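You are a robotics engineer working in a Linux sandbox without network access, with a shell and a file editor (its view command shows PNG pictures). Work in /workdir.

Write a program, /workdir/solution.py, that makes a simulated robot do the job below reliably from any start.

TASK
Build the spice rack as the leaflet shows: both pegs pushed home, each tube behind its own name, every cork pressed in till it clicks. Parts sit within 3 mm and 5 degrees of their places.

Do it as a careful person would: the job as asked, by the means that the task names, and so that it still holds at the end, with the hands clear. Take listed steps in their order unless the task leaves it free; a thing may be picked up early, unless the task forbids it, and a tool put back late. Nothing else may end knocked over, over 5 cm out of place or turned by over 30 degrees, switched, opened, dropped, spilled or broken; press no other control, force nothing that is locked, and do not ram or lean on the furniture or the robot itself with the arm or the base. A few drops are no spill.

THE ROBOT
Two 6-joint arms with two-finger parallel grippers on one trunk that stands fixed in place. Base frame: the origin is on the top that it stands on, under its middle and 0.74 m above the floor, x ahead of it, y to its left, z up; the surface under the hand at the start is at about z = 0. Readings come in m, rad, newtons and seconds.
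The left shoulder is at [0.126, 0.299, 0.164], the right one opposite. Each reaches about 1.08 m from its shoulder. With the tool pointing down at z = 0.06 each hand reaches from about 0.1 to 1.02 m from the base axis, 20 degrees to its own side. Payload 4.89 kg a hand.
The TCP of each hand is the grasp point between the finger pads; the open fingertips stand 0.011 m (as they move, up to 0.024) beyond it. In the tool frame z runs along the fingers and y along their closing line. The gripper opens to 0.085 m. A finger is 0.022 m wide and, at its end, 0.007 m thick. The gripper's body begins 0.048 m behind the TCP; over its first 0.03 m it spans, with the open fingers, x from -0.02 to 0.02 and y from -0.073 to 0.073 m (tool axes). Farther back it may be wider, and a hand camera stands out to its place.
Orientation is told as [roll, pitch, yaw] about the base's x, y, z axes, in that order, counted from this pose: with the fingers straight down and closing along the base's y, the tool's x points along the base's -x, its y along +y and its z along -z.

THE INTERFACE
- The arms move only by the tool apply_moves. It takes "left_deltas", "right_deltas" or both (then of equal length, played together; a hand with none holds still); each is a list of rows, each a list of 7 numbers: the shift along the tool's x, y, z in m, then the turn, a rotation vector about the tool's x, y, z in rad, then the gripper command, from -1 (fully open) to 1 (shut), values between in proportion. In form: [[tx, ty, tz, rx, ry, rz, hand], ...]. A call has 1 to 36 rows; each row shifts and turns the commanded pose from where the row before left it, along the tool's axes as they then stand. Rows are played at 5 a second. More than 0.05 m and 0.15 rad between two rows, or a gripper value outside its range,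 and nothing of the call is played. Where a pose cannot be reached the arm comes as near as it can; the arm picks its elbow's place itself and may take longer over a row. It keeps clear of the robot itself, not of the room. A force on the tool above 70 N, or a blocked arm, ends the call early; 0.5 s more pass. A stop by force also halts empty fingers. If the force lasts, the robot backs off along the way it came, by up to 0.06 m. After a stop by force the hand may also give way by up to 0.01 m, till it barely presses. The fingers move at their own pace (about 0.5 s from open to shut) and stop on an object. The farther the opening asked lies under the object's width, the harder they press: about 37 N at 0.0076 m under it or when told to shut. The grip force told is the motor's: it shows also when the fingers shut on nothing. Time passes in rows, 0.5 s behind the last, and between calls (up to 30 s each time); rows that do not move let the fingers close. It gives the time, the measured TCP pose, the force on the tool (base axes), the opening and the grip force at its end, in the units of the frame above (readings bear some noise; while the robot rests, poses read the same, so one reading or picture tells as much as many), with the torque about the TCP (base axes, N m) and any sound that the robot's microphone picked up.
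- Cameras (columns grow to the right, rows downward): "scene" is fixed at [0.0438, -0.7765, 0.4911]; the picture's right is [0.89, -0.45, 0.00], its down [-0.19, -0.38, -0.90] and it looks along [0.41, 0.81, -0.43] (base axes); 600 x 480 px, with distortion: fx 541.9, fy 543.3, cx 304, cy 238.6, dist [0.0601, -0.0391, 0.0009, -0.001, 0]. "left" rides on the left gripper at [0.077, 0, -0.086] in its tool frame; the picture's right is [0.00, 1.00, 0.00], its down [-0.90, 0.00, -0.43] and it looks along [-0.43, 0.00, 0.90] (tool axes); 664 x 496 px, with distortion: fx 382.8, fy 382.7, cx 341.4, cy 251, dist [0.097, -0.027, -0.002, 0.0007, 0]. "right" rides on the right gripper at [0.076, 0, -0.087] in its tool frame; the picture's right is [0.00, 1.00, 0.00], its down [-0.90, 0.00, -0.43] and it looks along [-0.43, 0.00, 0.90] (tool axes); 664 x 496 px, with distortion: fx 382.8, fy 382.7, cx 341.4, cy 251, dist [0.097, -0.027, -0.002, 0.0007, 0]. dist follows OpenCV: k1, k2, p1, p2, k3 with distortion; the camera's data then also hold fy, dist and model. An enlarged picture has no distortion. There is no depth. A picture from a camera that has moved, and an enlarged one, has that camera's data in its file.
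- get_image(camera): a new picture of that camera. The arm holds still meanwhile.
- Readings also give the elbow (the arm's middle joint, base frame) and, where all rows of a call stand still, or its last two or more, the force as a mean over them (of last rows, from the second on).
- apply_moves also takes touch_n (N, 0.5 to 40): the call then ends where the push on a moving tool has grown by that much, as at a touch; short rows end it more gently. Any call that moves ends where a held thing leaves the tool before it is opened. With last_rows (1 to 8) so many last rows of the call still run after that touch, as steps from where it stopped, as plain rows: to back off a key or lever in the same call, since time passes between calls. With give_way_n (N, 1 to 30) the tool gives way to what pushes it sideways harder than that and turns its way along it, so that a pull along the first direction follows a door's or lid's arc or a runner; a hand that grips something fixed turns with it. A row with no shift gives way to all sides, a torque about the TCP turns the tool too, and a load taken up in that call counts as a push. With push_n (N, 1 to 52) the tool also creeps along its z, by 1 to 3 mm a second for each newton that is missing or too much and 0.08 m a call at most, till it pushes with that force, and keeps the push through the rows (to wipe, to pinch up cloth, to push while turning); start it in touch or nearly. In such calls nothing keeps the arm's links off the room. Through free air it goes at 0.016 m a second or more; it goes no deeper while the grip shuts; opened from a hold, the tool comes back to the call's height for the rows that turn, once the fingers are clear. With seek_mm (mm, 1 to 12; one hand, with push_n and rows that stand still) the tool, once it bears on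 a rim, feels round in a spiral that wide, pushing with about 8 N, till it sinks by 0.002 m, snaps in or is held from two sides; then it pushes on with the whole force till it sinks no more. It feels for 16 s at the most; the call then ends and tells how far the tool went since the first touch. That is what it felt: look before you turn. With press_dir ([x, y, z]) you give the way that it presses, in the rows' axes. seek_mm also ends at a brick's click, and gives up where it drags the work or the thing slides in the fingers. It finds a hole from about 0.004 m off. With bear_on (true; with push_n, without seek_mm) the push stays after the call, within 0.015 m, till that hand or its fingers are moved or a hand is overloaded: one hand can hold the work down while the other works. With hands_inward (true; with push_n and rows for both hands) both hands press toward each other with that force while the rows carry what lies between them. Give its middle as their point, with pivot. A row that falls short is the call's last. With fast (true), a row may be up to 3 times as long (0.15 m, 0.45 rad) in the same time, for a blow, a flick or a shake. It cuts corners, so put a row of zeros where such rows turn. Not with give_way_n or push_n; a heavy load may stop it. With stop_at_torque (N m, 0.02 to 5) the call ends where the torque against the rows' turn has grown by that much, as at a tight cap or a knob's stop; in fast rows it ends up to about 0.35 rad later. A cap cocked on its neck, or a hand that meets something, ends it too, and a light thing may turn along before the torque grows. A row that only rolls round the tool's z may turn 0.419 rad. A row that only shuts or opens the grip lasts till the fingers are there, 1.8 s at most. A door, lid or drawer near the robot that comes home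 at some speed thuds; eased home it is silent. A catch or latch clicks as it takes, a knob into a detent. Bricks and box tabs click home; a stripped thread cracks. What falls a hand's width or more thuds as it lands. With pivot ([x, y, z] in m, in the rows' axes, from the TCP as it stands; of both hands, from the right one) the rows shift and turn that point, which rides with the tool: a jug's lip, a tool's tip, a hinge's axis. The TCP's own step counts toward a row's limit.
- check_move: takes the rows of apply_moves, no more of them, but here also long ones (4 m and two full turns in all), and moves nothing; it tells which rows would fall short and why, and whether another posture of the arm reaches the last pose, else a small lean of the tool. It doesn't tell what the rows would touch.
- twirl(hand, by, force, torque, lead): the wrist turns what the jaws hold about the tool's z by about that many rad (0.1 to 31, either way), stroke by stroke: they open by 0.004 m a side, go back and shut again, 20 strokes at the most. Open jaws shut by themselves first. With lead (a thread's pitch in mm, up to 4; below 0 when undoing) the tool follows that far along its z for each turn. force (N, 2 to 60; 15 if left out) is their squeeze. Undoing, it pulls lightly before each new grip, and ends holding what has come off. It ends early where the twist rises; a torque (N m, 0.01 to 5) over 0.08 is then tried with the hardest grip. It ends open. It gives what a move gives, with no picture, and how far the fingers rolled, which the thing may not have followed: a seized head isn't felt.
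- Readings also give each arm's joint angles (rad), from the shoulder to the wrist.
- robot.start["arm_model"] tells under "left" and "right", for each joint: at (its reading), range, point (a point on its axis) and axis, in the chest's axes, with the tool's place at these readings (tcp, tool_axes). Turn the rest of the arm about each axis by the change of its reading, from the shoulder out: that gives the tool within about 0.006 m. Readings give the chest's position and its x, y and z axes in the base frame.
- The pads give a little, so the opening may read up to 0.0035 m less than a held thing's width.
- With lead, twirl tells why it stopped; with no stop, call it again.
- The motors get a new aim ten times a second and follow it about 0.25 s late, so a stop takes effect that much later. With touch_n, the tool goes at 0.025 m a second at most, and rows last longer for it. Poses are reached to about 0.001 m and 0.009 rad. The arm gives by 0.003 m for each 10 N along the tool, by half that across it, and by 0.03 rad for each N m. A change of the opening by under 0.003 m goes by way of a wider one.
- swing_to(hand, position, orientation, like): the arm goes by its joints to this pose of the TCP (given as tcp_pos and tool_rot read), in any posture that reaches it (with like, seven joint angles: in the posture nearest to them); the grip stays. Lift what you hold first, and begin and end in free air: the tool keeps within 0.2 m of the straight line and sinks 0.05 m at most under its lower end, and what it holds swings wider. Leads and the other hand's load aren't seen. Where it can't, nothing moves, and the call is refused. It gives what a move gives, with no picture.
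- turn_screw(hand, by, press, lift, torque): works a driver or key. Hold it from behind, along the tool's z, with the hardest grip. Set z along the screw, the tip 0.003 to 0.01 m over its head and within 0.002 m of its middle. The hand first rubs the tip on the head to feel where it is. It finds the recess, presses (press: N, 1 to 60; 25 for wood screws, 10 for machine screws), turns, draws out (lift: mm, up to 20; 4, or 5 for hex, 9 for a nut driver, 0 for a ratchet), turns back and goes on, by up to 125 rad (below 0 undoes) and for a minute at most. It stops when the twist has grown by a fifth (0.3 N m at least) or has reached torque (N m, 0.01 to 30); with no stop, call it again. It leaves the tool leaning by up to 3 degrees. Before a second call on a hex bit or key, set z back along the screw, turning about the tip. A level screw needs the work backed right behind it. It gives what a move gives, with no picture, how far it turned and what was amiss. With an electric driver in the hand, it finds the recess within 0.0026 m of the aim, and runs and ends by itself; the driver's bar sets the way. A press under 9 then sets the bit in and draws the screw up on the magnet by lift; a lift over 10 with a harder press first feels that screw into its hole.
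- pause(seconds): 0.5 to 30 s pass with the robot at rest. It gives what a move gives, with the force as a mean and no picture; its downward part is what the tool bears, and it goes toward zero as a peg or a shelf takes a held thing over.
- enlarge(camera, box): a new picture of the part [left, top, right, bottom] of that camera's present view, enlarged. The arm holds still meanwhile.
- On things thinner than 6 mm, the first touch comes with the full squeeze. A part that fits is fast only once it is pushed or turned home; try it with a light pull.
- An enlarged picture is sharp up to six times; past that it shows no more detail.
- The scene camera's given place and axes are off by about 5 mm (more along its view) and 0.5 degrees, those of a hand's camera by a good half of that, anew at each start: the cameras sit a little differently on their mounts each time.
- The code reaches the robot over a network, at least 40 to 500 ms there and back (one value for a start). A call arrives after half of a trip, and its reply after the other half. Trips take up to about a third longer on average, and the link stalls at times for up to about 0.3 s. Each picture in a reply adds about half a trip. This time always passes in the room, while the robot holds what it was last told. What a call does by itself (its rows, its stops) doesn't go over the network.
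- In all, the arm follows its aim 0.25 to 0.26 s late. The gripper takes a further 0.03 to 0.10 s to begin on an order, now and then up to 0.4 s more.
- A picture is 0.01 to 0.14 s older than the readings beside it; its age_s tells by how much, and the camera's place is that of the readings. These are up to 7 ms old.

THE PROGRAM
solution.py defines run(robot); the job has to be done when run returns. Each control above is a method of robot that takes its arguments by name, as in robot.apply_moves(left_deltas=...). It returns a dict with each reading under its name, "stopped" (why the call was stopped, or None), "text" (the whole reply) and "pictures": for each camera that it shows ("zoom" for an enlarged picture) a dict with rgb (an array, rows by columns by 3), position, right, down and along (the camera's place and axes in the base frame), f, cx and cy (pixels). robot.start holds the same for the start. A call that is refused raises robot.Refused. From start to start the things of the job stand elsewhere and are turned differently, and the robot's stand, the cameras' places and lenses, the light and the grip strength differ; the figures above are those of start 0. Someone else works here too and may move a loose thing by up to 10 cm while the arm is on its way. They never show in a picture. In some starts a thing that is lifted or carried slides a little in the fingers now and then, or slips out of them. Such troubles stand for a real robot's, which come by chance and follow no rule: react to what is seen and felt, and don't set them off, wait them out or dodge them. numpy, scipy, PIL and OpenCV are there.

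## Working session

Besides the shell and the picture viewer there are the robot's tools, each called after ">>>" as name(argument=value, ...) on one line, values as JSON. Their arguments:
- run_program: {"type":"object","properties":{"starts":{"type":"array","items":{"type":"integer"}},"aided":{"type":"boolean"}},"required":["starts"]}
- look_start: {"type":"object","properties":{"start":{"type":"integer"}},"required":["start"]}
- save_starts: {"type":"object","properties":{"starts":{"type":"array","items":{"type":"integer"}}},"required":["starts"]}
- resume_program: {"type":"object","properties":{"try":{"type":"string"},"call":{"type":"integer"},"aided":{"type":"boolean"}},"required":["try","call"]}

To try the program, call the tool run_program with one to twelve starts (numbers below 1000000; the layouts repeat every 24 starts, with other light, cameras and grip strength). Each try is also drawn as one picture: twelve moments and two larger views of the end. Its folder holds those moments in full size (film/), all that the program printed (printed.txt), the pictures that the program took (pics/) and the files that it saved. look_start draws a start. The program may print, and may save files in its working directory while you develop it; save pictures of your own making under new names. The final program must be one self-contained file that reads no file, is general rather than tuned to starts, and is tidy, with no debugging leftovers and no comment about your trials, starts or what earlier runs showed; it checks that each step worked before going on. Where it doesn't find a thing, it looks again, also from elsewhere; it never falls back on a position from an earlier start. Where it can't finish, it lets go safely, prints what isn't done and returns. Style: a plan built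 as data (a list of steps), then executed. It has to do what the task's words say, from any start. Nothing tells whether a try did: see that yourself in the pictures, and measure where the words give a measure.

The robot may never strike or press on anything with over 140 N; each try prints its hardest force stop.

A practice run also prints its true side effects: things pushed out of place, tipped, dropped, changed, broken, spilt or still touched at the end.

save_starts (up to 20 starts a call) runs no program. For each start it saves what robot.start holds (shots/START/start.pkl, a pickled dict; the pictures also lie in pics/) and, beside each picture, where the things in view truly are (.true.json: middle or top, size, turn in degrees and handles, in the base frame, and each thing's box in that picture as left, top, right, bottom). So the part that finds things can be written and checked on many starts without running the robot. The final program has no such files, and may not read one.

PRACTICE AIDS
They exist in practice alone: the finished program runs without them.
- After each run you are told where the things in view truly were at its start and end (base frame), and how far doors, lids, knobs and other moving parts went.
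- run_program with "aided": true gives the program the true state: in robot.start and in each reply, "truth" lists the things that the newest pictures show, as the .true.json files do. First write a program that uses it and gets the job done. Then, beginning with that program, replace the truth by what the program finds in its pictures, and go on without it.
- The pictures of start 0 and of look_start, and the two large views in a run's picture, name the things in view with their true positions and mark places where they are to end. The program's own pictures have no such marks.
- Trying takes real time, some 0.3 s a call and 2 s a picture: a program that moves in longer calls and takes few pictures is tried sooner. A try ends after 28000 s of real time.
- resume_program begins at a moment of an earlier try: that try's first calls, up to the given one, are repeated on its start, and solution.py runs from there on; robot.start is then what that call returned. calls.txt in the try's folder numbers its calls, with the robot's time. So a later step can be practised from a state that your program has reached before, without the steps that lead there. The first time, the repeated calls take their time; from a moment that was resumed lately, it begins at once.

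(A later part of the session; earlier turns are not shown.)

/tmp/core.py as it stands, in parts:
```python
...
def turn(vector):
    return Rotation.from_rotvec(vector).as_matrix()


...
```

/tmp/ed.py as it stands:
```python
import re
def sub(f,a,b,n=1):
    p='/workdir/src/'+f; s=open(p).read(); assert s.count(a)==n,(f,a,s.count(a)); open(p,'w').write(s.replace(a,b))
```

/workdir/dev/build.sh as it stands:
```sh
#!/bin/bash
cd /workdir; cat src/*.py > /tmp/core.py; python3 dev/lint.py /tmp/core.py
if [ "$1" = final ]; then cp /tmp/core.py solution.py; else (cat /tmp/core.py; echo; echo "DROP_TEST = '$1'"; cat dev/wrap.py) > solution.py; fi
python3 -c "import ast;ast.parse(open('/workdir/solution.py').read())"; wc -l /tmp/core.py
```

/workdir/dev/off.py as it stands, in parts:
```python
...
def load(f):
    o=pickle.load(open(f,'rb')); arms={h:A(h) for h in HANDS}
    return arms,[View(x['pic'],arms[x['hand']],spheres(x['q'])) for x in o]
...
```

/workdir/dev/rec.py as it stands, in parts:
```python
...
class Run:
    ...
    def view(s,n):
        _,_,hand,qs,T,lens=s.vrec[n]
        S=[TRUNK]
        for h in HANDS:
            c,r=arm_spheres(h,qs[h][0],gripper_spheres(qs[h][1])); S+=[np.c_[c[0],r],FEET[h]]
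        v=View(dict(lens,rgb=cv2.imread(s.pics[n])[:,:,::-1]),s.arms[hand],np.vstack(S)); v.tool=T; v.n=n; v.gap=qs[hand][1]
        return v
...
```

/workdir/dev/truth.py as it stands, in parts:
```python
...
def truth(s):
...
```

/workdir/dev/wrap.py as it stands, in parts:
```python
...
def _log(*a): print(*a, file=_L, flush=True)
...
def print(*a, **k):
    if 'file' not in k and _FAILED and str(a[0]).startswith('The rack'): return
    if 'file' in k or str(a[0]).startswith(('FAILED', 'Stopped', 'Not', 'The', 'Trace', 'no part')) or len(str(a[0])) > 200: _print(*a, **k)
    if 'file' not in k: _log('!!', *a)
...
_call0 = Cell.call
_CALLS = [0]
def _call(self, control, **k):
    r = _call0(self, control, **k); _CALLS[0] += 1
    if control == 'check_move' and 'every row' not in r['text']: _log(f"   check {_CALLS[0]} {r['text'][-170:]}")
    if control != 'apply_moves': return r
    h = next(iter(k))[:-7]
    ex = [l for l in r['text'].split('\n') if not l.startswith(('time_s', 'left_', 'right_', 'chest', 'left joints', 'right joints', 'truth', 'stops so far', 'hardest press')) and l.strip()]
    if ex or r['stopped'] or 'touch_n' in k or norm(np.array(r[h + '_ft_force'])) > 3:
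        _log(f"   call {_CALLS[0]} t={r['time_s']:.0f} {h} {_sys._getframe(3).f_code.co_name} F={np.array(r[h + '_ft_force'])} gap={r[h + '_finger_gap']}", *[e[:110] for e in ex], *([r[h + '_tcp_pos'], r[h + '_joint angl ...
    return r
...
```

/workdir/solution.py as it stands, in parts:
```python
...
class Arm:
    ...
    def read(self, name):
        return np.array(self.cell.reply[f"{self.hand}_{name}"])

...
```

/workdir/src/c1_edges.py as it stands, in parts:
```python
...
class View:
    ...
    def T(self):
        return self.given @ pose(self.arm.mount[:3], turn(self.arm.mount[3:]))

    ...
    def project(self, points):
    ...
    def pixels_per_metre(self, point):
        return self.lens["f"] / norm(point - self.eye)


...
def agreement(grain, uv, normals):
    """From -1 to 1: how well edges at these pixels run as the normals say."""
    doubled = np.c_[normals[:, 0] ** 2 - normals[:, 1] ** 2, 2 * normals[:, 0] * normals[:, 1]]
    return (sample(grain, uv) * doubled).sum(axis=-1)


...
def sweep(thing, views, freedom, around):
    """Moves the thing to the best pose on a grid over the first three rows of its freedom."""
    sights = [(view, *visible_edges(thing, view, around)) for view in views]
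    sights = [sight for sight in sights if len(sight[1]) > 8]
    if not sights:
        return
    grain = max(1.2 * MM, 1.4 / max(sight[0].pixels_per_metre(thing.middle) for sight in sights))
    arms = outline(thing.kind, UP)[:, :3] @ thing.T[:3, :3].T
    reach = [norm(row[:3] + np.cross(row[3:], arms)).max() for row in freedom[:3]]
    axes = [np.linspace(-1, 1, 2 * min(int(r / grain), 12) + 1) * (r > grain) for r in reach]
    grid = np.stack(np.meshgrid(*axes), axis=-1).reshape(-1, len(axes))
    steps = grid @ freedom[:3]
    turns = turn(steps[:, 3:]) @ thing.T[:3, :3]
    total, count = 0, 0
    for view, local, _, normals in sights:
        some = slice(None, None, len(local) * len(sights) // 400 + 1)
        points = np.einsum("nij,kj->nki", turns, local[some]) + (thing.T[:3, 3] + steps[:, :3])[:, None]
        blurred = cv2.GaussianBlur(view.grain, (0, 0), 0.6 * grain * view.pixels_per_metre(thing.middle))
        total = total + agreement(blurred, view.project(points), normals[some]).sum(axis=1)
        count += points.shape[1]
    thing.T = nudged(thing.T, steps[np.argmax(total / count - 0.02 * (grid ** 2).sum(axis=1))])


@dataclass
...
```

```bash
cd /workdir && python3 - <<'E'
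import sys; sys.path.insert(0,'/tmp')
from ed import sub
sub('c1_edges.py','''    turns = turn(steps[:, 3:]) @ thing.T[:3, :3]
    total, count = 0, 0
''','''    turns, origins = turn(steps[:, 3:]) @ thing.T[:3, :3], thing.T[:3, 3] + steps[:, :3]
    total, count = np.zeros(len(steps)), 0
''')
sub('c1_edges.py','''        points = np.einsum("nij,kj->nki", turns, local[some]) + (thing.T[:3, 3] + steps[:, :3])[:, None]
        blurred = cv2.GaussianBlur(view.grain, (0, 0), 0.6 * grain * view.pixels_per_metre(thing.middle))
        total = total + agreement(blurred, view.project(points), normals[some]).sum(axis=1)
        count += points.shape[1]
''','''        blurred = cv2.GaussianBlur(view.grain, (0, 0), 0.6 * grain * view.pixels_per_metre(thing.middle))
        for batch in np.array_split(np.arange(len(steps)), len(steps) // 500 + 1):
            points = np.einsum("nij,kj->nki", turns[batch], local[some]) + origins[batch, None]
            total[batch] += agreement(blurred, view.project(points), normals[some]).sum(axis=1)
        count += len(local[some])
''')
E
python3 /tmp/mem2.py; (python3 dev/t_survey.py 0 2 3 4 5 6 7 8 9 10 11 > /tmp/s1.txt 2>&1 &  python3 dev/t_survey.py 12 13 14 15 16 17 18 19 20 21 22 23 > /tmp/s2.txt 2>&1; wait); cat /tmp/s1.txt /tmp/s2.txt
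```

```text
start 94.4296875
views 16 181.6484375 181.48828125
plinth peak 27 rss 172 max 188
cal peak 22 rss 183 max 188
leaflet peak 30 rss 187 max 193
rail peak 29 rss 180 max 196
block peak 29 rss 180 max 196
holder peak 29 rss 180 max 196
tube peak 6 rss 180 max 196
upright peak 33 rss 180 max 200
peg peak 35 rss 184 max 204
cork peak 30 rss 181 max 204
0 36s [True, True] dm0.0 names True plinth:1/0.5 rail:1/0.7 upright:2/0.9 peg:2/0.3 cork:7/1.1 tube:7/1.4 [1, 1, 1, 1, 1, 1, 1] min up 0.75 min diff 0.46
Traceback (most recent call last):
  File "/workdir/dev/t_survey.py", line 8, in <module>
    arms,V=load(SETS[s]); t0=time.time(); c=Cell(R()); tb=c.table
                ~~~~^^^
KeyError: 2
12 37s [True, True] dm0.0 names True plinth:1/0.7 rail:1/1.2 upright:2/1.2 peg:2/0.7 cork:7/1.2 tube:7/1.6 [1, 1, 1, 1, 1, 1, 1] min up 0.71 min diff 0.68
13 36s [True, True] dm0.1 names True plinth:1/1.3 rail:1/0.9 upright:2/1.2 peg:2/0.8 cork:7/1.2 tube:7/1.9 [1, 1, 1, 1, 1, 1, 1] min up 0.75 min diff 0.57
Traceback (most recent call last):
  File "/workdir/dev/t_survey.py", line 8, in <module>
    arms,V=load(SETS[s]); t0=time.time(); c=Cell(R()); tb=c.table
                ~~~~^^^
KeyError: 14
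```

```bash
cd /workdir && sed -n '/== cork 7/,$p' runs/032_start241/log.txt | cut -c1-260; echo ======; sed -n '/== upright 2/,/== rail/p' runs/032_start244/log.txt | cut -c1-220
```

```text
== cork 7 call 450 t=927
   check 451 left hand would fall short: row 15, 16 (row 15: the arm would meet the robot's body; short by 0.02 m and 0.0 rad; another posture of the arm reaches the last pose)
   check 452 left hand would fall short: row 15, 16 (row 15: the arm would meet the robot's body; short by 0.02 m and 0.0 rad; another posture of the arm reaches the last pose)
   check 453 left hand would fall short: row 15, 16 (row 15: the arm would meet the robot's body; short by 0.02 m and 0.0 rad; another posture of the arm reaches the last pose)
   check 454 left hand would fall short: row 23, 24 (row 23: the arm would meet the robot's body; short by 0.029 m and 0.0 rad; another posture of the arm reaches the last pose)
   check 455 left hand would fall short: row 23, 24 (row 23: the arm would meet the robot's body; short by 0.029 m and 0.0 rad; another posture of the arm reaches the last pose)
   check 456 left hand would fall short: row 23, 24 (row 23: the arm would meet the robot's body; short by 0.029 m and 0.0 rad; another posture of the arm reaches the last pose)
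pick cork  at [ 114.3 -319.6   12.5] right cost 5.9 lean 45 call 460
   fit measure_part cork v[72] s=0.67 d=[ 1.1 -1.  -1.1  0.   0.   0. ]
   call 463 t=990 right pick F=[0.5 0.4 0.2] gap=0.0427
   call 465 t=993 right pick F=[0.8 0.2 0.5] gap=0.0263 right hand out of reach, approached as far as the arm can: row 4 (row 4: the arm would meet the robot's body; 
!! cork 7: the right arm fell short of a pose
   check 466 ight hand would fall short: row 1, 2, 3, 4, 5 (row 1: the arm would meet the robot's body; short by 0.011 m and 0.0 rad; another posture of the arm reaches the last pose)
   call 467 t=996 right travel F=[-0.6  0.4  0.3] gap=0.0263
   fit measure_hold cork v[73] s=0.60 d=[ 1.8 -0.9  0.  -1.5 -8.4  1.5]
   fit measure_hold cork v[73] s=0.63 d=[ 0.5 -1.   1.9 -0.2 -5.8  0.2]
   fit measure_hold cork v[73] s=0.63 d=[ 0.6 -1.   1.8  0.  -9.  -0. ]
   fit measure_hold cork v[73] s=0.63 d=[-5.2 -1.  -3.6 -0.5 -5.8  0.5]
   fit measure_hold cork v[73] s=0.63 d=[-5.2 -1.  -3.6  0.  -9.   0. ]
   fit measure_hold cork v[73] s=-0.03 d=[-0.8 -1.  -1.2 -0.6 -3.1  0.6]
   fit measure_hold cork v[73] s=-0.10 d=[  2.   -0.9  -0.3  -0.  214.9   0. ]
   HOLD cork v73 [ 1.8 -0.9  0.  -1.5 -8.4  1.5]
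   call 472 t=1006 right lead_in F=[0.4 0.  0. ] gap=0.0263
   call 477 t=1015 right lead_in F=[ 0.2 -0.3  0.3] gap=0.0263 stopped in row 11 (right hand): the force on the tool changed by as much as was asked; the commanded pose now 
   short 0.3
pick cork  at [360.  -60.   12.5] right cost 0.9 lean 0 call 482
   fit measure_part cork v[74] s=0.76 d=[ 3.2 -2.6  0.   0.   0.   0. ]
   call 485 t=1036 right pick F=[ 0.4 -0.7  0. ] gap=0.0419
   call 487 t=1039 right pick F=[ 0.9  0.6 -0.6] gap=0.0271
   fit measure_hold cork v[75] s=0.60 d=[-0.9  0.3  0.  -1.5  0.5  0. ]
   fit measure_hold cork v[75] s=0.60 d=[-0.6  0.3 -0.4 -0.7 -0.2  0. ]
   fit measure_hold cork v[75] s=0.62 d=[ -0.5   0.4  -0.6  -0.  -44.9  -0. ]
   fit measure_hold cork v[75] s=0.49 d=[-3.8 -0.9 -4.1  1.4 -7.7  0. ]
   fit measure_hold cork v[75] s=0.61 d=[ -1.    0.3  -8.1   0.  -60.9  -0. ]
   HOLD cork v75 [-0.9  0.3  0.  -1.5  0.5  0. ]
   fit follow_rack rail v[75] s=0.73 d=[ 1.9  1.4 -0.  -0.   0.  -6.4]
   fit measure_seat tube v[75] s=0.77 d=[-1.1 -0.4  0.  -4.5 14.5  0. ]
   call 492 t=1049 right lead_in F=[-0.1  0.1 -0.5] gap=0.0271
   call 497 t=1057 right lead_in F=[0.1 0.3 7.6] gap=0.0271 heard: snap
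   short -0.5
   fit follow_rack rail v[76] s=0.73 d=[ 0.1 -0.6 -0.  -0.  -0.   3.2]
   fit stands_out cork v[76] s=0.57 d=[  0.5   1.2   2.8   8.9 -10.4   0.1]
   fit stands_out cork v[76] s=0.25 d=[-0.4  1.2 -0.2  5.2 -0.1  0. ]
   out -2.8
!! The rack is built.
======
== upright 2 call 94 t=152
pick upright  at [ 524.4 -364.9   50.5] right cost 0.6 lean 0 call 98
   fit measure_part upright v[19] s=0.82 d=[-0.2 -0.5 -0.   0.  -0.   8.5]
   call 101 t=173 right pick F=[ 1.  -0.7  0.9] gap=0.0339
   call 103 t=176 right pick F=[-0.4 -0.1  0.1] gap=0.0177
   fit measure_hold upright v[20] s=0.76 d=[  1.   -0.1  -0.   -2.7 -16.4  -1. ]
   fit measure_hold upright v[20] s=0.83 d=[-0.2 -0.   2.6  0.1  5.2 -1.2]
   fit measure_hold upright v[20] s=0.83 d=[-0.3  0.1 -5.4 -0.2  5.3 -1.5]
   fit measure_hold upright v[20] s=0.59 d=[ -1.1   0.2  -7.1   4.2 -32.7  -6.1]
   fit measure_hold upright v[20] s=0.40 d=[-0.1  0.2 -4.3  2.3  4.7 -2.6]
   fit measure_hold upright v[20] s=0.47 d=[ 3.6 -0.1  1.  11.3 -3.9 -6.4]
   fit measure_hold upright v[20] s=0.45 d=[ 1.9  0.6 -2.8  3.6 10.9 -5.8]
   fit measure_hold upright v[20] s=0.36 d=[  2.    0.4  -0.8  18.9 -20.9  -7. ]
   HOLD upright v20 [-0.2 -0.   2.6  0.1  5.2 -1.2]
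   fit follow_rack plinth v[20] s=0.82 d=[ 2.   0.7  0.  -0.   0.  -1.5]
   fit measure_seat plinth v[20] s=0.82 d=[-0.  0.  0.  0. -0.  0.]
   call 108 t=187 right lead_in F=[-0.3  0.4 -0.6] gap=0.0177
   call 113 t=195 right lead_in F=[ 0.   0.2 -0.5] gap=0.0177 stopped in row 5 (right hand): the force on the tool changed by as much as was asked; the commanded pose now l
   rim F=[-0.6  0.1  0.5]
   call 119 t=203 right lead_in F=[0.3 0.1 1.1] gap=0.0177 stopped in row 3 (right hand): the force on the tool changed by as much as was asked; the commanded pose now l
   rim F=[ 0.2 -0.5  0.4]
   call 125 t=212 right lead_in F=[0.2 0.2 0.5] gap=0.0177 stopped in row 4 (right hand): the force on the tool changed by as much as was asked; the commanded pose now l
   rim F=[-0.5 -0.2  0.3]
   call 131 t=222 right lead_in F=[ 0.5 -0.2  1.6] gap=0.0177 stopped in row 4 (right hand): the force on the tool changed by as much as was asked; the commanded pose now l
   rim F=[ 0.   0.2 -0.5]
   call 137 t=231 right lead_in F=[-0.1  0.9  1.4] gap=0.0177 stopped in row 5 (right hand): the force on the tool changed by as much as was asked; the commanded pose now l
   rim F=[0.4 0.2 0.2]
   short 13.5
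!! upright 2: stopped 14 mm short of its seat
   call 139 t=234 right put_in F=[ 0.3  0.5 -0.8] gap=0.0177
   fit measure_hold upright v[21] s=0.81 d=[-0.2  0.7 -0.  -0.5 -0.6  0. ]
   HOLD upright v21 [-0.2  0.7 -0.  -0.5 -0.6  0. ]
   fit follow_rack plinth v[21] s=0.83 d=[-0.3  0.5  0.   0.  -0.   0.7]
   fit measure_seat plinth v[21] s=0.83 d=[-0. -0.  0.  0. -0.  0.]
   call 144 t=243 right lead_in F=[ 0.9 -0.3 -0.1] gap=0.0177
   call 145 t=246 right lead_in F=[-0.2 -0.1 -0.5] gap=0.0177 stopped in row 8 (right hand): the force on the tool changed by as much as was asked; the commanded pose now l
   short 0.3
   fit follow_rack plinth v[22] s=0.87 d=[ 0.2 -0.2 -0.  -0.   0.  -0. ]
   fit stands_out upright v[22] s=0.76 d=[ 0.3 -0.4 -1.9  1.6 -5.7 -0. ]
   fit stands_out upright v[22] s=0.76 d=[ 0.3 -0.4  5.   1.7 -6.3 -0. ]
   out 2.0
== rail call 148 t=250
```

```bash
cd /workdir && python3 -c "
import pickle; t=pickle.load(open('dev/truth.pkl','rb')); print([x for x in t[0] if 'tube' in x['name']][0]); print([x['name'] for x in t[0]])"; cat dev/sum.py; grep -l truth runs/*/calls.txt | head -2; python3 -c "
import json,glob
f=sorted(glob.glob('shots/*/pics/*.true.json'))[0]; print(f); print(json.dumps(json.load(open(f)))[:900])"
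```

```text
{'name': 'red pepper tube', 'centre': [0.376, 0.415, 0.073], 'size': [0.025, 0.024, 0.13], 'yaw': -84.0, 'tilt': 0, 'foot_top_z': [0.008, 0.138], 'box': [200, 145, 212, 193]}
['slate plinth', 'oak upright', 'walnut peg', 'oak upright', 'walnut peg', 'oak rail', 'red pepper tube', 'oregano tube', 'turmeric tube', 'cajun tube', 'garlic tube', 'cayenne tube', 'curry tube', 'cork stopper', 'cork stopper', 'cork stopper']
import sys,re,glob
def summ(f,full):
    out=[];cur=None
    for l in open(f):
        l=l.strip()
        if l.startswith('=='): cur=[l.split(' call')[0][3:]+'@'+l.split('call ')[1].split()[0]]; out.append(cur); continue
        if cur is None: continue
        if l.startswith('pick-drag'): cur.append('DRAG')
        elif l.startswith('pick'): m=re.search(r'\] (\w)\w+ cost (\S+) lean (\d+)',l); cur.append(m[1].upper()+(f'/{m[3]}' if m[3]!='0' else ''))
        elif l.startswith('HOLD'):
            d=[float(x) for x in re.findall(r'-?\d+\.\d*',l.split('[')[1])]
            if max(map(abs,d[:3]))>2 or max(map(abs,d[3:]))>25: cur.append(f'HOLD{l.split()[2]}{d}')
        elif l.startswith('rim'): cur.append('rim')
        elif l.startswith('short'): cur.append('s'+l.split()[1])
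        elif l.startswith('out'): cur.append('o'+l.split()[1])
        elif l.startswith('pushed'): cur.append('P'+l.split()[1][0])
        elif l.startswith('!!'): cur.append('!'+l.split(': ',1)[-1][:40])
        elif l.startswith('check'): cur.append('chk')
        elif l.startswith('call'):
            F=[float(x) for x in re.findall(r'-?\d+\.\d*',l.split('F=')[1].split(']')[0])]; n=sum(x*x for x in F)**.5
            if 'heard' in l: cur.append(l.split('heard: ')[1].split()[0][:5])
            if n>15: cur.append(f'F{n:.0f}')
    print('#',f.split('/')[-2],' | '.join(' '.join(c) for c in out if full or any(x[0] in '!HF' or x=='chk' or x=='PF' or (x[0]=='P' and not c[0].startswith('peg')) or x[:2] in('R/','L/') and int(x[2:])>20 for x in c[1:])))
for a in sys.argv[1:]:
    if a!='-f':
        for f in sorted(glob.glob(f'/workdir/runs/{a}*/log.txt')): summ(f,'-f' in sys.argv)
shots/0/pics/000_left.true.json
{"time_s": 0.0, "things": [{"name": "slate plinth", "centre": [0.29, 0.102, 0.012], "size": [0.36, 0.085, 0.024], "yaw": -89.0, "tilt": 0, "foot_top_z": [0.0, 0.024], "box": [-9, -13, 136, 68]}, {"name": "oak upright", "centre": [0.318, -0.203, 0.051], "size": [0.018, 0.044, 0.101], "yaw": 105.0, "tilt": 0, "foot_top_z": [0.0, 0.101]}, {"name": "walnut peg", "centre": [0.472, 0.208, 0.008], "size": [0.016, 0.064, 0.016], "yaw": 157.0, "tilt": 0, "foot_top_z": [0.0, 0.016], "box": [51, 213, 129, 250]}, {"name": "oak upright", "centre": [0.305, -0.389, 0.051], "size": [0.018, 0.044, 0.101], "yaw": -29.0, "tilt": 0, "foot_top_z": [0.0, 0.101]}, {"name": "walnut peg", "centre": [0.459, -0.06, 0.008], "size": [0.016, 0.064, 0.016], "yaw": -107.0, "tilt": 0, "foot_top_z": [0.0, 0.016]}, {"name": "oak rail", "centre": [0.38, 0.086, 0.007], "size": [0.36, 0.044, 0.014], "yaw":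 -91.0, "tilt": 0, 
```

```bash
cd /workdir && python3 - <<'E'
p='dev/wrap.py'; s=open(p).read()
s=s.replace('''    r = _call0(self, control, **k); _CALLS[0] += 1
''','''    r = _call0(self, control, **k); _CALLS[0] += 1
    for t in r.get('truth') or []:
        if 'tube' in t['name']:
            now = (t['yaw'], t.get('tilt'), round(t['centre'][2], 2))
            if _YAW.get(t['name'], (None,))[0] != now[0]: _log(f"   yaw {_CALLS[0]} {control} {t['name']} {now} {t['centre'][:2]}")
            _YAW[t['name']] = now
''').replace("_CALLS = [0]\n","_CALLS = [0]; _YAW = {}\n")
open(p,'w').write(s)
E
dev/build.sh drop; grep -n "^DROP_TEST" solution.py
```

```text
long lines []
1791 /tmp/core.py
1793:DROP_TEST = 'drop'
```

>>> run_program(starts=[252,253,254,255,256,257,258,259,260,261], aided=true)

```text
start 252: the program ran to its end; ended at 1555 s after 756 calls; force stops 0; side effects: none; picture: runs/033_start252/film.png
truly, at the start (base frame, m): slate plinth middle [0.291, 0.0, 0.012], turned -92.0 degrees; oak upright middle [0.255, -0.235, 0.051], turned -1.0 degrees; walnut peg middle [0.453, 0.014, 0.008], turned 34.0 degrees; oak upright middle [0.448, -0.165, 0.051], turned -133.0 degrees; walnut peg middle [0.402, -0.108, 0.008], turned 114.0 degrees; oak rail middle [0.129, 0.124, 0.007], turned -80.0 degrees; red pepper tube middle [0.372, 0.282, 0.073], turned -74.0 degrees; oregano tube middle [0.42, 0.324, 0.073], turned -74.0 degrees; turmeric tube middle [0.357, 0.334, 0.073], turned -74.0 degrees; cajun tube middle [0.406, 0.376, 0.073], turned -74.0 degrees; garlic tube middle [0.343, 0.386, 0.073], turned -74.0 degrees; cayenne tube middle [0.386, 0.23, 0.073], turned -74.0 degrees; curry tube middle [0.435, 0.272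, 0.073], turned -74.0 degrees; cork stopper middle [0.222, -0.328, 0.013], turned -83.0 degrees; cork stopper middle [0.553, -0.342, 0.013], turned -176.0 degrees; cork stopper middle [0.33, -0.391, 0.013], turned -13.0 degrees
truly, at the end (base frame, m): slate plinth middle [0.291, 0.0, 0.012], turned -92.0 degrees; oak upright middle [0.297, -0.158, 0.061], turned -92.0 degrees; walnut peg middle [0.282, -0.158, 0.094], turned -92.0 degrees; oak upright middle [0.307, 0.158, 0.061], turned -92.0 degrees; walnut peg middle [0.292, 0.158, 0.094], turned -91.0 degrees; oak rail middle [0.301, 0.0, 0.083], turned -92.0 degrees; red pepper tube middle [0.305, 0.12, 0.079], turned -92.0 degrees; oregano tube middle [0.303, 0.079, 0.079], turned -92.0 degrees; turmeric tube middle [0.301, 0.039, 0.079], turned -92.0 degrees; cajun tube middle [0.302, 0.0, 0.079], turned -92.0 degrees; garlic tube middle [0.3, -0.04, 0.079], turned -92.0 degrees; cayenne tube middle [0.298, -0.081, 0.079], turned -93.0 degrees; curry tube middle [0.298, -0.121, 0.079], turned -92.0 degrees; cork stopper middle [0.298, -0.12, 0.145], turned -114.0 degrees; cork stopper middle [0.303, 0.079, 0.145], turned -119.0 degrees; cork stopper middle [0.3, -0.04, 0.145], turned 61.0 degrees
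The rack is built.
real 2542s cpu 358s calls 756 pics 125

start 253: the program ran to its end; ended at 2056 s after 1137 calls; force stops 0; side effects: none; picture: runs/033_start253/film.png
truly, at the start (base frame, m): slate plinth middle [0.159, 0.132, 0.012], turned -176.0 degrees; oak upright middle [0.355, -0.179, 0.051], turned -97.0 degrees; walnut peg middle [0.473, -0.02, 0.008], turned -132.0 degrees; oak upright middle [0.218, -0.101, 0.051], turned 73.0 degrees; walnut peg middle [0.488, -0.141, 0.008], turned 87.0 degrees; oak rail middle [0.399, 0.05, 0.007], turned -90.0 degrees; red pepper tube middle [0.347, 0.373, 0.073], turned -111.0 degrees; oregano tube middle [0.411, 0.377, 0.073], turned -111.0 degrees; turmeric tube middle [0.366, 0.423, 0.073], turned -111.0 degrees; cajun tube middle [0.43, 0.428, 0.073], turned -111.0 degrees; garlic tube middle [0.385, 0.474, 0.073], turned -111.0 degrees; cayenne tube middle [0.328, 0.322, 0.073], turned -111.0 degrees; curry tube middle [0.392, 0.327, 0.073], turned -111.0 degrees; cork stopper middle [0.319, -0.031, 0.013], turned -120.0 degrees; cork stopper middle [0.279, -0.2, 0.013], turned -75.0 degrees; cork stopper middle [0.219, 0.025, 0.013], turned -62.0 degrees
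truly, at the end (base frame, m): slate plinth middle [0.159, 0.132, 0.012], turned -176.0 degrees; oak upright middle [0.001, 0.111, 0.061], turned -176.0 degrees; walnut peg middle [0.101, 0.102, 0.098], turned -174.0 degrees; oak upright middle [0.317, 0.131, 0.061], turned 4.0 degrees; walnut peg middle [0.316, 0.145, 0.094], turned -176.0 degrees; oak rail middle [0.16, 0.121, 0.083], turned 4.0 degrees; red pepper tube middle [0.279, 0.13, 0.079], turned -171.0 degrees; oregano tube middle [0.239, 0.127, 0.079], turned -176.0 degrees; turmeric tube middle [0.199, 0.123, 0.079], turned -175.0 degrees; cajun tube middle [0.159, 0.122, 0.079], turned -176.0 degrees; garlic tube middle [0.119, 0.119, 0.079], turned -162.0 degrees; cayenne tube middle [0.079, 0.115, 0.079], turned 175.0 degrees; curry tube middle [0.04, 0.114, 0.079], turned -173.0 degrees; cork stopper middle [0.279, 0.13, 0.145], turned -99.0 degrees; cork stopper middle [0.239, 0.127, 0.145], turned -51.0 degrees; cork stopper middle [0.12, 0.119, 0.145], turned 133.0 degrees
no part for peg 2 was found
FAILED peg 2
real 3503s cpu 477s calls 1137 pics 165

start 254: the program ran to its end; ended at 414 s after 243 calls; force stops 0; side effects: none; picture: runs/033_start254/film.png
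truly, at the start (base frame, m): slate plinth middle [0.298, 0.119, 0.012], turned -88.0 degrees; walnut peg middle [0.468, 0.231, 0.008], turned 6.0 degrees; oak upright middle [0.472, -0.026, 0.051], turned -129.0 degrees; walnut peg middle [0.478, 0.066, 0.008], turned -118.0 degrees; oak rail middle [0.395, 0.099, 0.007], turned -87.0 degrees; red pepper tube middle [0.303, 0.432, 0.073], turned -75.0 degrees; oregano tube middle [0.352, 0.472, 0.073], turned -75.0 degrees; turmeric tube middle [0.289, 0.484, 0.073], turned -75.0 degrees; cajun tube middle [0.339, 0.525, 0.073], turned -75.0 degrees; garlic tube middle [0.276, 0.536, 0.073], turned -75.0 degrees; cayenne tube middle [0.317, 0.379, 0.073], turned -75.0 degrees; curry tube middle [0.366, 0.42, 0.073], turned -75.0 degrees; cork stopper middle [0.497, -0.159, 0.013], turned -102.0 degrees; cork stopper middle [0.167, 0.037, 0.013], turned 33.0 degrees; cork stopper middle [0.51, -0.088, 0.013], turned -11.0 degrees; cork stopper middle [0.313, -0.215, 0.013], turned -93.0 degrees
truly, at the end (base frame, m): slate plinth middle [0.298, 0.119, 0.012], turned -88.0 degrees; oak upright middle [0.222, -0.124, 0.051], turned -19.0 degrees; walnut peg middle [0.468, 0.231, 0.008], turned 6.0 degrees; oak upright middle [0.29, 0.329, 0.024], turned 92.0 degrees; walnut peg middle [0.478, 0.066, 0.008], turned -118.0 degrees; oak rail middle [0.395, 0.099, 0.007], turned -87.0 degrees; red pepper tube middle [0.303, 0.432, 0.073], turned -75.0 degrees; oregano tube middle [0.352, 0.472, 0.073], turned -75.0 degrees; turmeric tube middle [0.289, 0.484, 0.073], turned -75.0 degrees; cajun tube middle [0.339, 0.525, 0.073], turned -75.0 degrees; cayenne tube middle [0.317, 0.379, 0.073], turned -75.0 degrees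; curry tube middle [0.366, 0.42, 0.073], turned -75.0 degrees; cork stopper middle [0.497, -0.159, 0.013], turned -102.0 degrees; cork stopper middle [0.167, 0.037, 0.013], turned 33.0 degrees; cork stopper middle [0.51, -0.088, 0.013], turned -11.0 degrees; cork stopper middle [0.313, -0.215, 0.013], turned -93.0 degrees
FAILED upright 1
Not done: upright 1, upright 2, rail, peg 1, peg 2, tube 1, tube 2, tube 3, tube 4, tube 5, tube 6, tube 7, cork 1, cork 2, cork 3, cork 4, cork 5, cork 6, cork 7
real 879s cpu 112s calls 243 pics 36

start 255: the program ran to its end; ended at 1505 s after 748 calls; force stops 0; side effects: none; picture: runs/033_start255/film.png
truly, at the start (base frame, m): slate plinth middle [0.333, 0.068, 0.012], turned -98.0 degrees; oak upright middle [0.221, 0.024, 0.051], turned -39.0 degrees; walnut peg middle [0.452, 0.243, 0.008], turned 113.0 degrees; oak upright middle [0.348, -0.158, 0.051], turned 21.0 degrees; walnut peg middle [0.459, -0.051, 0.008], turned 178.0 degrees; oak rail middle [0.132, 0.134, 0.007], turned -91.0 degrees; red pepper tube middle [0.39, 0.394, 0.073], turned -91.0 degrees; oregano tube middle [0.448, 0.42, 0.073], turned -91.0 degrees; turmeric tube middle [0.39, 0.448, 0.073], turned -91.0 degrees; cajun tube middle [0.449, 0.474, 0.073], turned -91.0 degrees; garlic tube middle [0.391, 0.502, 0.073], turned -91.0 degrees; cayenne tube middle [0.389, 0.34, 0.073], turned -91.0 degrees; curry tube middle [0.447, 0.366, 0.073], turned -91.0 degrees; cork stopper middle [0.254, -0.171, 0.013], turned -116.0 degrees; cork stopper middle [0.236, -0.069, 0.013], turned 177.0 degrees; cork stopper middle [0.182, -0.28, 0.013], turned -80.0 degrees
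truly, at the end (base frame, m): slate plinth middle [0.333, 0.068, 0.012], turned -98.0 degrees; oak upright middle [0.323, -0.09, 0.061], turned -98.0 degrees; walnut peg middle [0.35, 0.225, 0.094], turned -98.0 degrees; oak upright middle [0.365, 0.223, 0.061], turned 82.0 degrees; walnut peg middle [0.309, -0.088, 0.094], turned 172.0 degrees; oak rail middle [0.344, 0.067, 0.083], turned -98.0 degrees; red pepper tube middle [0.359, 0.186, 0.079], turned -94.0 degrees; oregano tube middle [0.353, 0.146, 0.079], turned -97.0 degrees; turmeric tube middle [0.348, 0.106, 0.079], turned -98.0 degrees; cajun tube middle [0.344, 0.067, 0.079], turned -102.0 degrees; garlic tube middle [0.338, 0.026, 0.079], turned -97.0 degrees; cayenne tube middle [0.333, -0.013, 0.079], turned -97.0 degrees; curry tube middle [0.328, -0.052, 0.079], turned -98.0 degrees; cork stopper middle [0.359, 0.186, 0.145], turned -94.0 degrees; cork stopper middle [0.333, -0.013, 0.145], turned 5.0 degrees; cork stopper middle [0.344, 0.067, 0.145], turned -42.0 degrees
The rack is built.
real 2614s cpu 409s calls 748 pics 121

start 256: the program ran to its end; ended at 1453 s after 671 calls; force stops 0; side effects: none; picture: runs/033_start256/film.png
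truly, at the start (base frame, m): slate plinth middle [0.249, 0.11, 0.012], turned -91.0 degrees; oak upright middle [0.123, -0.291, 0.051], turned 9.0 degrees; walnut peg middle [0.49, 0.245, 0.008], turned 164.0 degrees; oak upright middle [0.537, -0.26, 0.051], turned -104.0 degrees; walnut peg middle [0.484, 0.036, 0.008], turned -97.0 degrees; oak rail middle [0.384, 0.119, 0.007], turned 99.0 degrees; red pepper tube middle [0.381, 0.408, 0.073], turned -98.0 degrees; oregano tube middle [0.442, 0.427, 0.073], turned -98.0 degrees; turmeric tube middle [0.388, 0.462, 0.073], turned -98.0 degrees; cajun tube middle [0.45, 0.481, 0.073], turned -98.0 degrees; garlic tube middle [0.396, 0.515, 0.073], turned -98.0 degrees; cayenne tube middle [0.374, 0.355, 0.073], turned -98.0 degrees; curry tube middle [0.435, 0.374, 0.073], turned -98.0 degrees; cork stopper middle [0.178, -0.152, 0.013], turned 159.0 degrees; cork stopper middle [0.49, -0.035, 0.013], turned 65.0 degrees; cork stopper middle [0.195, -0.259, 0.013], turned -136.0 degrees
truly, at the end (base frame, m): slate plinth middle [0.249, 0.11, 0.012], turned -91.0 degrees; oak upright middle [0.263, 0.268, 0.061], turned 89.0 degrees; walnut peg middle [0.241, -0.048, 0.094], turned 90.0 degrees; oak upright middle [0.256, -0.048, 0.061], turned -91.0 degrees; walnut peg middle [0.249, 0.268, 0.094], turned -91.0 degrees; oak rail middle [0.26, 0.109, 0.083], turned 89.0 degrees; red pepper tube middle [0.263, 0.229, 0.079], turned -87.0 degrees; oregano tube middle [0.261, 0.19, 0.079], turned -91.0 degrees; turmeric tube middle [0.26, 0.149, 0.079], turned -91.0 degrees; cajun tube middle [0.259, 0.11, 0.079], turned -91.0 degrees; garlic tube middle [0.258, 0.069, 0.079], turned -91.0 degrees; cayenne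 tube middle [0.258, 0.029, 0.079], turned -91.0 degrees; curry tube middle [0.256, -0.01, 0.079], turned -91.0 degrees; cork stopper middle [0.261, 0.19, 0.145], turned 170.0 degrees; cork stopper middle [0.258, 0.029, 0.145], turned 175.0 degrees; cork stopper middle [0.256, -0.01, 0.145], turned 152.0 degrees
The rack is built.
real 2162s cpu 208s calls 671 pics 103

start 257: the program ran to its end; ended at 2339 s after 947 calls; force stops 0; side effects: none; picture: runs/033_start257/film.png
truly, at the start (base frame, m): slate plinth middle [0.214, 0.086, 0.012], turned -86.0 degrees; oak upright middle [0.208, -0.357, 0.051], turned 122.0 degrees; walnut peg middle [0.463, 0.157, 0.008], turned 170.0 degrees; oak upright middle [0.422, -0.429, 0.051], turned -152.0 degrees; walnut peg middle [0.471, -0.12, 0.008], turned -157.0 degrees; oak rail middle [0.399, 0.009, 0.007], turned -86.0 degrees; red pepper tube middle [0.366, 0.305, 0.073], turned -68.0 degrees; oregano tube middle [0.409, 0.352, 0.073], turned -68.0 degrees; turmeric tube middle [0.345, 0.355, 0.073], turned -68.0 degrees; cajun tube middle [0.389, 0.402, 0.073], turned -68.0 degrees; garlic tube middle [0.325, 0.405, 0.073], turned -68.0 degrees; cayenne tube middle [0.387, 0.255, 0.073], turned -68.0 degrees; curry tube middle [0.43, 0.303, 0.073], turned -68.0 degrees; cork stopper middle [0.275, -0.14, 0.013], turned 137.0 degrees; cork stopper middle [0.196, -0.216, 0.013], turned -51.0 degrees; cork stopper middle [0.317, -0.088, 0.013], turned -103.0 degrees
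truly, at the end (base frame, m): slate plinth middle [0.214, 0.086, 0.012], turned -86.0 degrees; oak upright middle [0.213, 0.245, 0.061], turned 94.0 degrees; walnut peg middle [0.274, -0.042, 0.008], turned -179.0 degrees; oak upright middle [0.236, -0.07, 0.061], turned 94.0 degrees; walnut peg middle [0.199, 0.243, 0.094], turned -86.0 degrees; oak rail middle [0.224, 0.087, 0.083], turned -86.0 degrees; red pepper tube middle [0.216, 0.207, 0.079], turned -88.0 degrees; oregano tube middle [0.22, 0.167, 0.079], turned -86.0 degrees; turmeric tube middle [0.222, 0.127, 0.079], turned -87.0 degrees; cajun tube middle [0.225, 0.088, 0.079], turned -87.0 degrees; garlic tube middle [0.227, 0.047, 0.079], turned -85.0 degrees; cayenne tube middle [0.231, 0.008, 0.079], turned -82.0 degrees; curry tube middle [0.233, -0.032, 0.079], turned -86.0 degrees; cork stopper middle [0.22, 0.167, 0.145], turned 159.0 degrees; cork stopper middle [0.216, 0.207, 0.145], turned -17.0 degrees; cork stopper middle [0.222, 0.127, 0.145], turned -66.0 degrees
no part for peg 2 was found
FAILED peg 2
FAILED cork 7
real 4027s cpu 1141s calls 947 pics 194

start 258: the program ran to its end; ended at 2057 s after 1034 calls; force stops 0; side effects: none; picture: runs/033_start258/film.png
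truly, at the start (base frame, m): slate plinth middle [0.187, 0.078, 0.012], turned 79.0 degrees; oak upright middle [0.41, -0.201, 0.051], turned 63.0 degrees; walnut peg middle [0.413, 0.054, 0.008], turned -75.0 degrees; oak upright middle [0.286, -0.283, 0.051], turned 126.0 degrees; walnut peg middle [0.446, -0.022, 0.008], turned -63.0 degrees; oak rail middle [0.331, -0.027, 0.007], turned 90.0 degrees; red pepper tube middle [0.331, 0.33, 0.073], turned -89.0 degrees; oregano tube middle [0.389, 0.358, 0.073], turned -89.0 degrees; turmeric tube middle [0.33, 0.384, 0.073], turned -89.0 degrees; cajun tube middle [0.388, 0.412, 0.073], turned -89.0 degrees; garlic tube middle [0.329, 0.438, 0.073], turned -89.0 degrees; cayenne tube middle [0.332, 0.276, 0.073], turned -89.0 degrees; curry tube middle [0.389, 0.304, 0.073], turned -89.0 degrees; cork stopper middle [0.435, -0.075, 0.013], turned 93.0 degrees; cork stopper middle [0.15, -0.269, 0.013], turned -89.0 degrees; cork stopper middle [0.177, -0.399, 0.013], turned -163.0 degrees
truly, at the end (base frame, m): slate plinth middle [0.187, 0.078, 0.012], turned 79.0 degrees; oak upright middle [0.147, -0.075, 0.061], turned 79.0 degrees; walnut peg middle [0.22, 0.233, 0.094], turned 169.0 degrees; oak upright middle [0.205, 0.236, 0.061], turned 79.0 degrees; walnut peg middle [0.161, -0.078, 0.094], turned 79.0 degrees; oak rail middle [0.176, 0.08, 0.083], turned 79.0 degrees; red pepper tube middle [0.332, 0.33, 0.073], turned -101.0 degrees; oregano tube middle [0.161, 0.002, 0.079], turned 73.0 degrees; turmeric tube middle [0.17, 0.041, 0.079], turned 83.0 degrees; cajun tube middle [0.176, 0.081, 0.079], turned 77.0 degrees; garlic tube middle [0.183, 0.12, 0.079], turned 80.0 degrees; cayenne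 tube middle [0.191, 0.159, 0.079], turned 78.0 degrees; curry tube middle [0.199, 0.198, 0.079], turned 79.0 degrees; cork stopper middle [0.191, 0.159, 0.145], turned 66.0 degrees; cork stopper middle [0.176, 0.081, 0.145], turned -69.0 degrees; cork stopper middle [0.199, 0.198, 0.145], turned 102.0 degrees
FAILED tube 1
real 3207s cpu 444s calls 1034 pics 175

start 259: the program ran to its end; ended at 1135 s after 449 calls; force stops 0; side effects: none; picture: runs/033_start259/film.png
truly, at the start (base frame, m): slate plinth middle [0.305, 0.053, 0.012], turned -91.0 degrees; oak upright middle [0.209, 0.048, 0.051], turned 79.0 degrees; walnut peg middle [0.486, 0.076, 0.008], turned -118.0 degrees; oak upright middle [0.241, -0.19, 0.051], turned -122.0 degrees; walnut peg middle [0.466, -0.028, 0.008], turned -44.0 degrees; oak rail middle [0.398, 0.071, 0.007], turned -90.0 degrees; red pepper tube middle [0.343, 0.365, 0.073], turned -85.0 degrees; oregano tube middle [0.399, 0.397, 0.073], turned -85.0 degrees; turmeric tube middle [0.339, 0.419, 0.073], turned -85.0 degrees; cajun tube middle [0.394, 0.451, 0.073], turned -85.0 degrees; garlic tube middle [0.334, 0.472, 0.073], turned -85.0 degrees; cayenne tube middle [0.348, 0.311, 0.073], turned -85.0 degrees; curry tube middle [0.404, 0.343, 0.073], turned -85.0 degrees; cork stopper middle [0.121, -0.08, 0.013], turned -147.0 degrees; cork stopper middle [0.137, -0.252, 0.013], turned 22.0 degrees; cork stopper middle [0.191, -0.071, 0.013], turned -74.0 degrees
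truly, at the end (base frame, m): slate plinth middle [0.304, 0.052, 0.012], turned -92.0 degrees; oak upright middle [0.301, -0.112, 0.068], turned 89.0 degrees; walnut peg middle [0.486, 0.076, 0.008], turned -118.0 degrees; oak upright middle [0.32, 0.21, 0.061], turned -92.0 degrees; walnut peg middle [0.466, -0.028, 0.008], turned -44.0 degrees; oak rail middle [0.398, 0.071, 0.007], turned -90.0 degrees; red pepper tube middle [0.343, 0.365, 0.073], turned -85.0 degrees; oregano tube middle [0.399, 0.397, 0.073], turned -85.0 degrees; turmeric tube middle [0.339, 0.419, 0.073], turned -85.0 degrees; cajun tube middle [0.394, 0.451, 0.073], turned -85.0 degrees; garlic tube middle [0.334, 0.472, 0.073], turned -85.0 degrees; cayenne tube middle [0.348, 0.311, 0.073], turned -85.0 degrees; curry tube middle [0.404, 0.343, 0.073], turned -85.0 degrees; cork stopper middle [0.121, -0.08, 0.013], turned -147.0 degrees; cork stopper middle [0.137, -0.252, 0.013], turned 22.0 degrees; cork stopper middle [0.191, -0.071, 0.013], turned -74.0 degrees
FAILED upright 2
Not done: upright 2, rail, peg 1, peg 2, tube 1, tube 2, tube 3, tube 4, tube 5, tube 6, tube 7, cork 1, cork 2, cork 3, cork 4, cork 5, cork 6, cork 7
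real 2958s cpu 1329s calls 449 pics 118

start 260: the program ran to its end; ended at 1825 s after 790 calls; force stops 0; side effects: none; picture: runs/033_start260/film.png
truly, at the start (base frame, m): slate plinth middle [0.191, 0.095, 0.012], turned 87.0 degrees; oak upright middle [0.208, -0.275, 0.051], turned -20.0 degrees; walnut peg middle [0.453, 0.098, 0.008], turned 21.0 degrees; oak upright middle [0.617, -0.26, 0.051], turned 158.0 degrees; walnut peg middle [0.477, -0.064, 0.008], turned 34.0 degrees; oak rail middle [0.362, -0.017, 0.007], turned -97.0 degrees; red pepper tube middle [0.361, 0.296, 0.073], turned -80.0 degrees; oregano tube middle [0.413, 0.332, 0.073], turned -80.0 degrees; turmeric tube middle [0.352, 0.349, 0.073], turned -80.0 degrees; cajun tube middle [0.404, 0.385, 0.073], turned -80.0 degrees; garlic tube middle [0.342, 0.402, 0.073], turned -80.0 degrees; cayenne tube middle [0.37, 0.242, 0.073], turned -80.0 degrees; curry tube middle [0.422, 0.279, 0.073], turned -80.0 degrees; cork stopper middle [0.365, -0.341, 0.013], turned 1.0 degrees; cork stopper middle [0.402, -0.448, 0.013], turned 87.0 degrees; cork stopper middle [0.222, -0.127, 0.013], turned -156.0 degrees
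truly, at the end (base frame, m): slate plinth middle [0.191, 0.095, 0.012], turned 87.0 degrees; oak upright middle [0.173, -0.062, 0.061], turned 88.0 degrees; walnut peg middle [0.202, 0.252, 0.094], turned -93.0 degrees; oak upright middle [0.187, 0.253, 0.061], turned -92.0 degrees; walnut peg middle [0.188, -0.063, 0.094], turned 87.0 degrees; oak rail middle [0.18, 0.095, 0.083], turned -93.0 degrees; red pepper tube middle [0.175, -0.025, 0.079], turned 88.0 degrees; oregano tube middle [0.177, 0.015, 0.079], turned 88.0 degrees; turmeric tube middle [0.178, 0.056, 0.079], turned 87.0 degrees; cajun tube middle [0.181, 0.095, 0.079], turned 88.0 degrees; garlic tube middle [0.181, 0.136, 0.079], turned 88.0 degrees; cayenne tube middle [0.183, 0.175, 0.079], turned 88.0 degrees; curry tube middle [0.186, 0.216, 0.079], turned 86.0 degrees; cork stopper middle [0.186, 0.216, 0.145], turned 139.0 degrees; cork stopper middle [0.175, -0.025, 0.145], turned 175.0 degrees; cork stopper middle [0.178, 0.056, 0.145], turned -144.0 degrees
The rack is built.
real 2965s cpu 607s calls 790 pics 137

start 261: the program ran to its end; ended at 1296 s after 682 calls; force stops 0; side effects: none; picture: runs/033_start261/film.png
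truly, at the start (base frame, m): slate plinth middle [0.306, 0.108, 0.012], turned -87.0 degrees; oak upright middle [0.475, -0.33, 0.051], turned -98.0 degrees; walnut peg middle [0.473, 0.248, 0.008], turned -143.0 degrees; oak upright middle [0.269, -0.282, 0.022], turned 106.0 degrees; walnut peg middle [0.465, 0.013, 0.008], turned -149.0 degrees; oak rail middle [0.4, 0.085, 0.007], turned -91.0 degrees; red pepper tube middle [0.407, 0.374, 0.073], turned -90.0 degrees; oregano tube middle [0.465, 0.402, 0.073], turned -90.0 degrees; turmeric tube middle [0.406, 0.428, 0.073], turned -90.0 degrees; cajun tube middle [0.464, 0.456, 0.073], turned -90.0 degrees; garlic tube middle [0.406, 0.482, 0.073], turned -90.0 degrees; cayenne tube middle [0.407, 0.32, 0.073], turned -90.0 degrees; curry tube middle [0.465, 0.348, 0.073], turned -90.0 degrees; cork stopper middle [0.207, 0.124, 0.013], turned -119.0 degrees; cork stopper middle [0.125, -0.125, 0.013], turned 10.0 degrees; cork stopper middle [0.124, -0.306, 0.013], turned -13.0 degrees
truly, at the end (base frame, m): slate plinth middle [0.306, 0.108, 0.012], turned -87.0 degrees; oak upright middle [0.309, 0.267, 0.061], turned -87.0 degrees; walnut peg middle [0.31, -0.05, 0.094], turned -88.0 degrees; oak upright middle [0.325, -0.049, 0.061], turned 93.0 degrees; walnut peg middle [0.295, 0.266, 0.094], turned 93.0 degrees; oak rail middle [0.317, 0.109, 0.083], turned -87.0 degrees; red pepper tube middle [0.31, 0.228, 0.079], turned -90.0 degrees; oregano tube middle [0.312, 0.189, 0.079], turned -87.0 degrees; turmeric tube middle [0.314, 0.149, 0.079], turned -87.0 degrees; cajun tube middle [0.317, 0.109, 0.079], turned -87.0 degrees; garlic tube middle [0.319, 0.068, 0.079], turned -91.0 degrees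; cayenne tube middle [0.32, 0.029, 0.079], turned -87.0 degrees; curry tube middle [0.322, -0.012, 0.079], turned -87.0 degrees; cork stopper middle [0.322, -0.012, 0.145], turned 18.0 degrees; cork stopper middle [0.317, 0.109, 0.145], turned 28.0 degrees; cork stopper middle [0.32, 0.029, 0.145], turned 33.0 degrees
The rack is built.
real 2148s cpu 276s calls 682 pics 104
```

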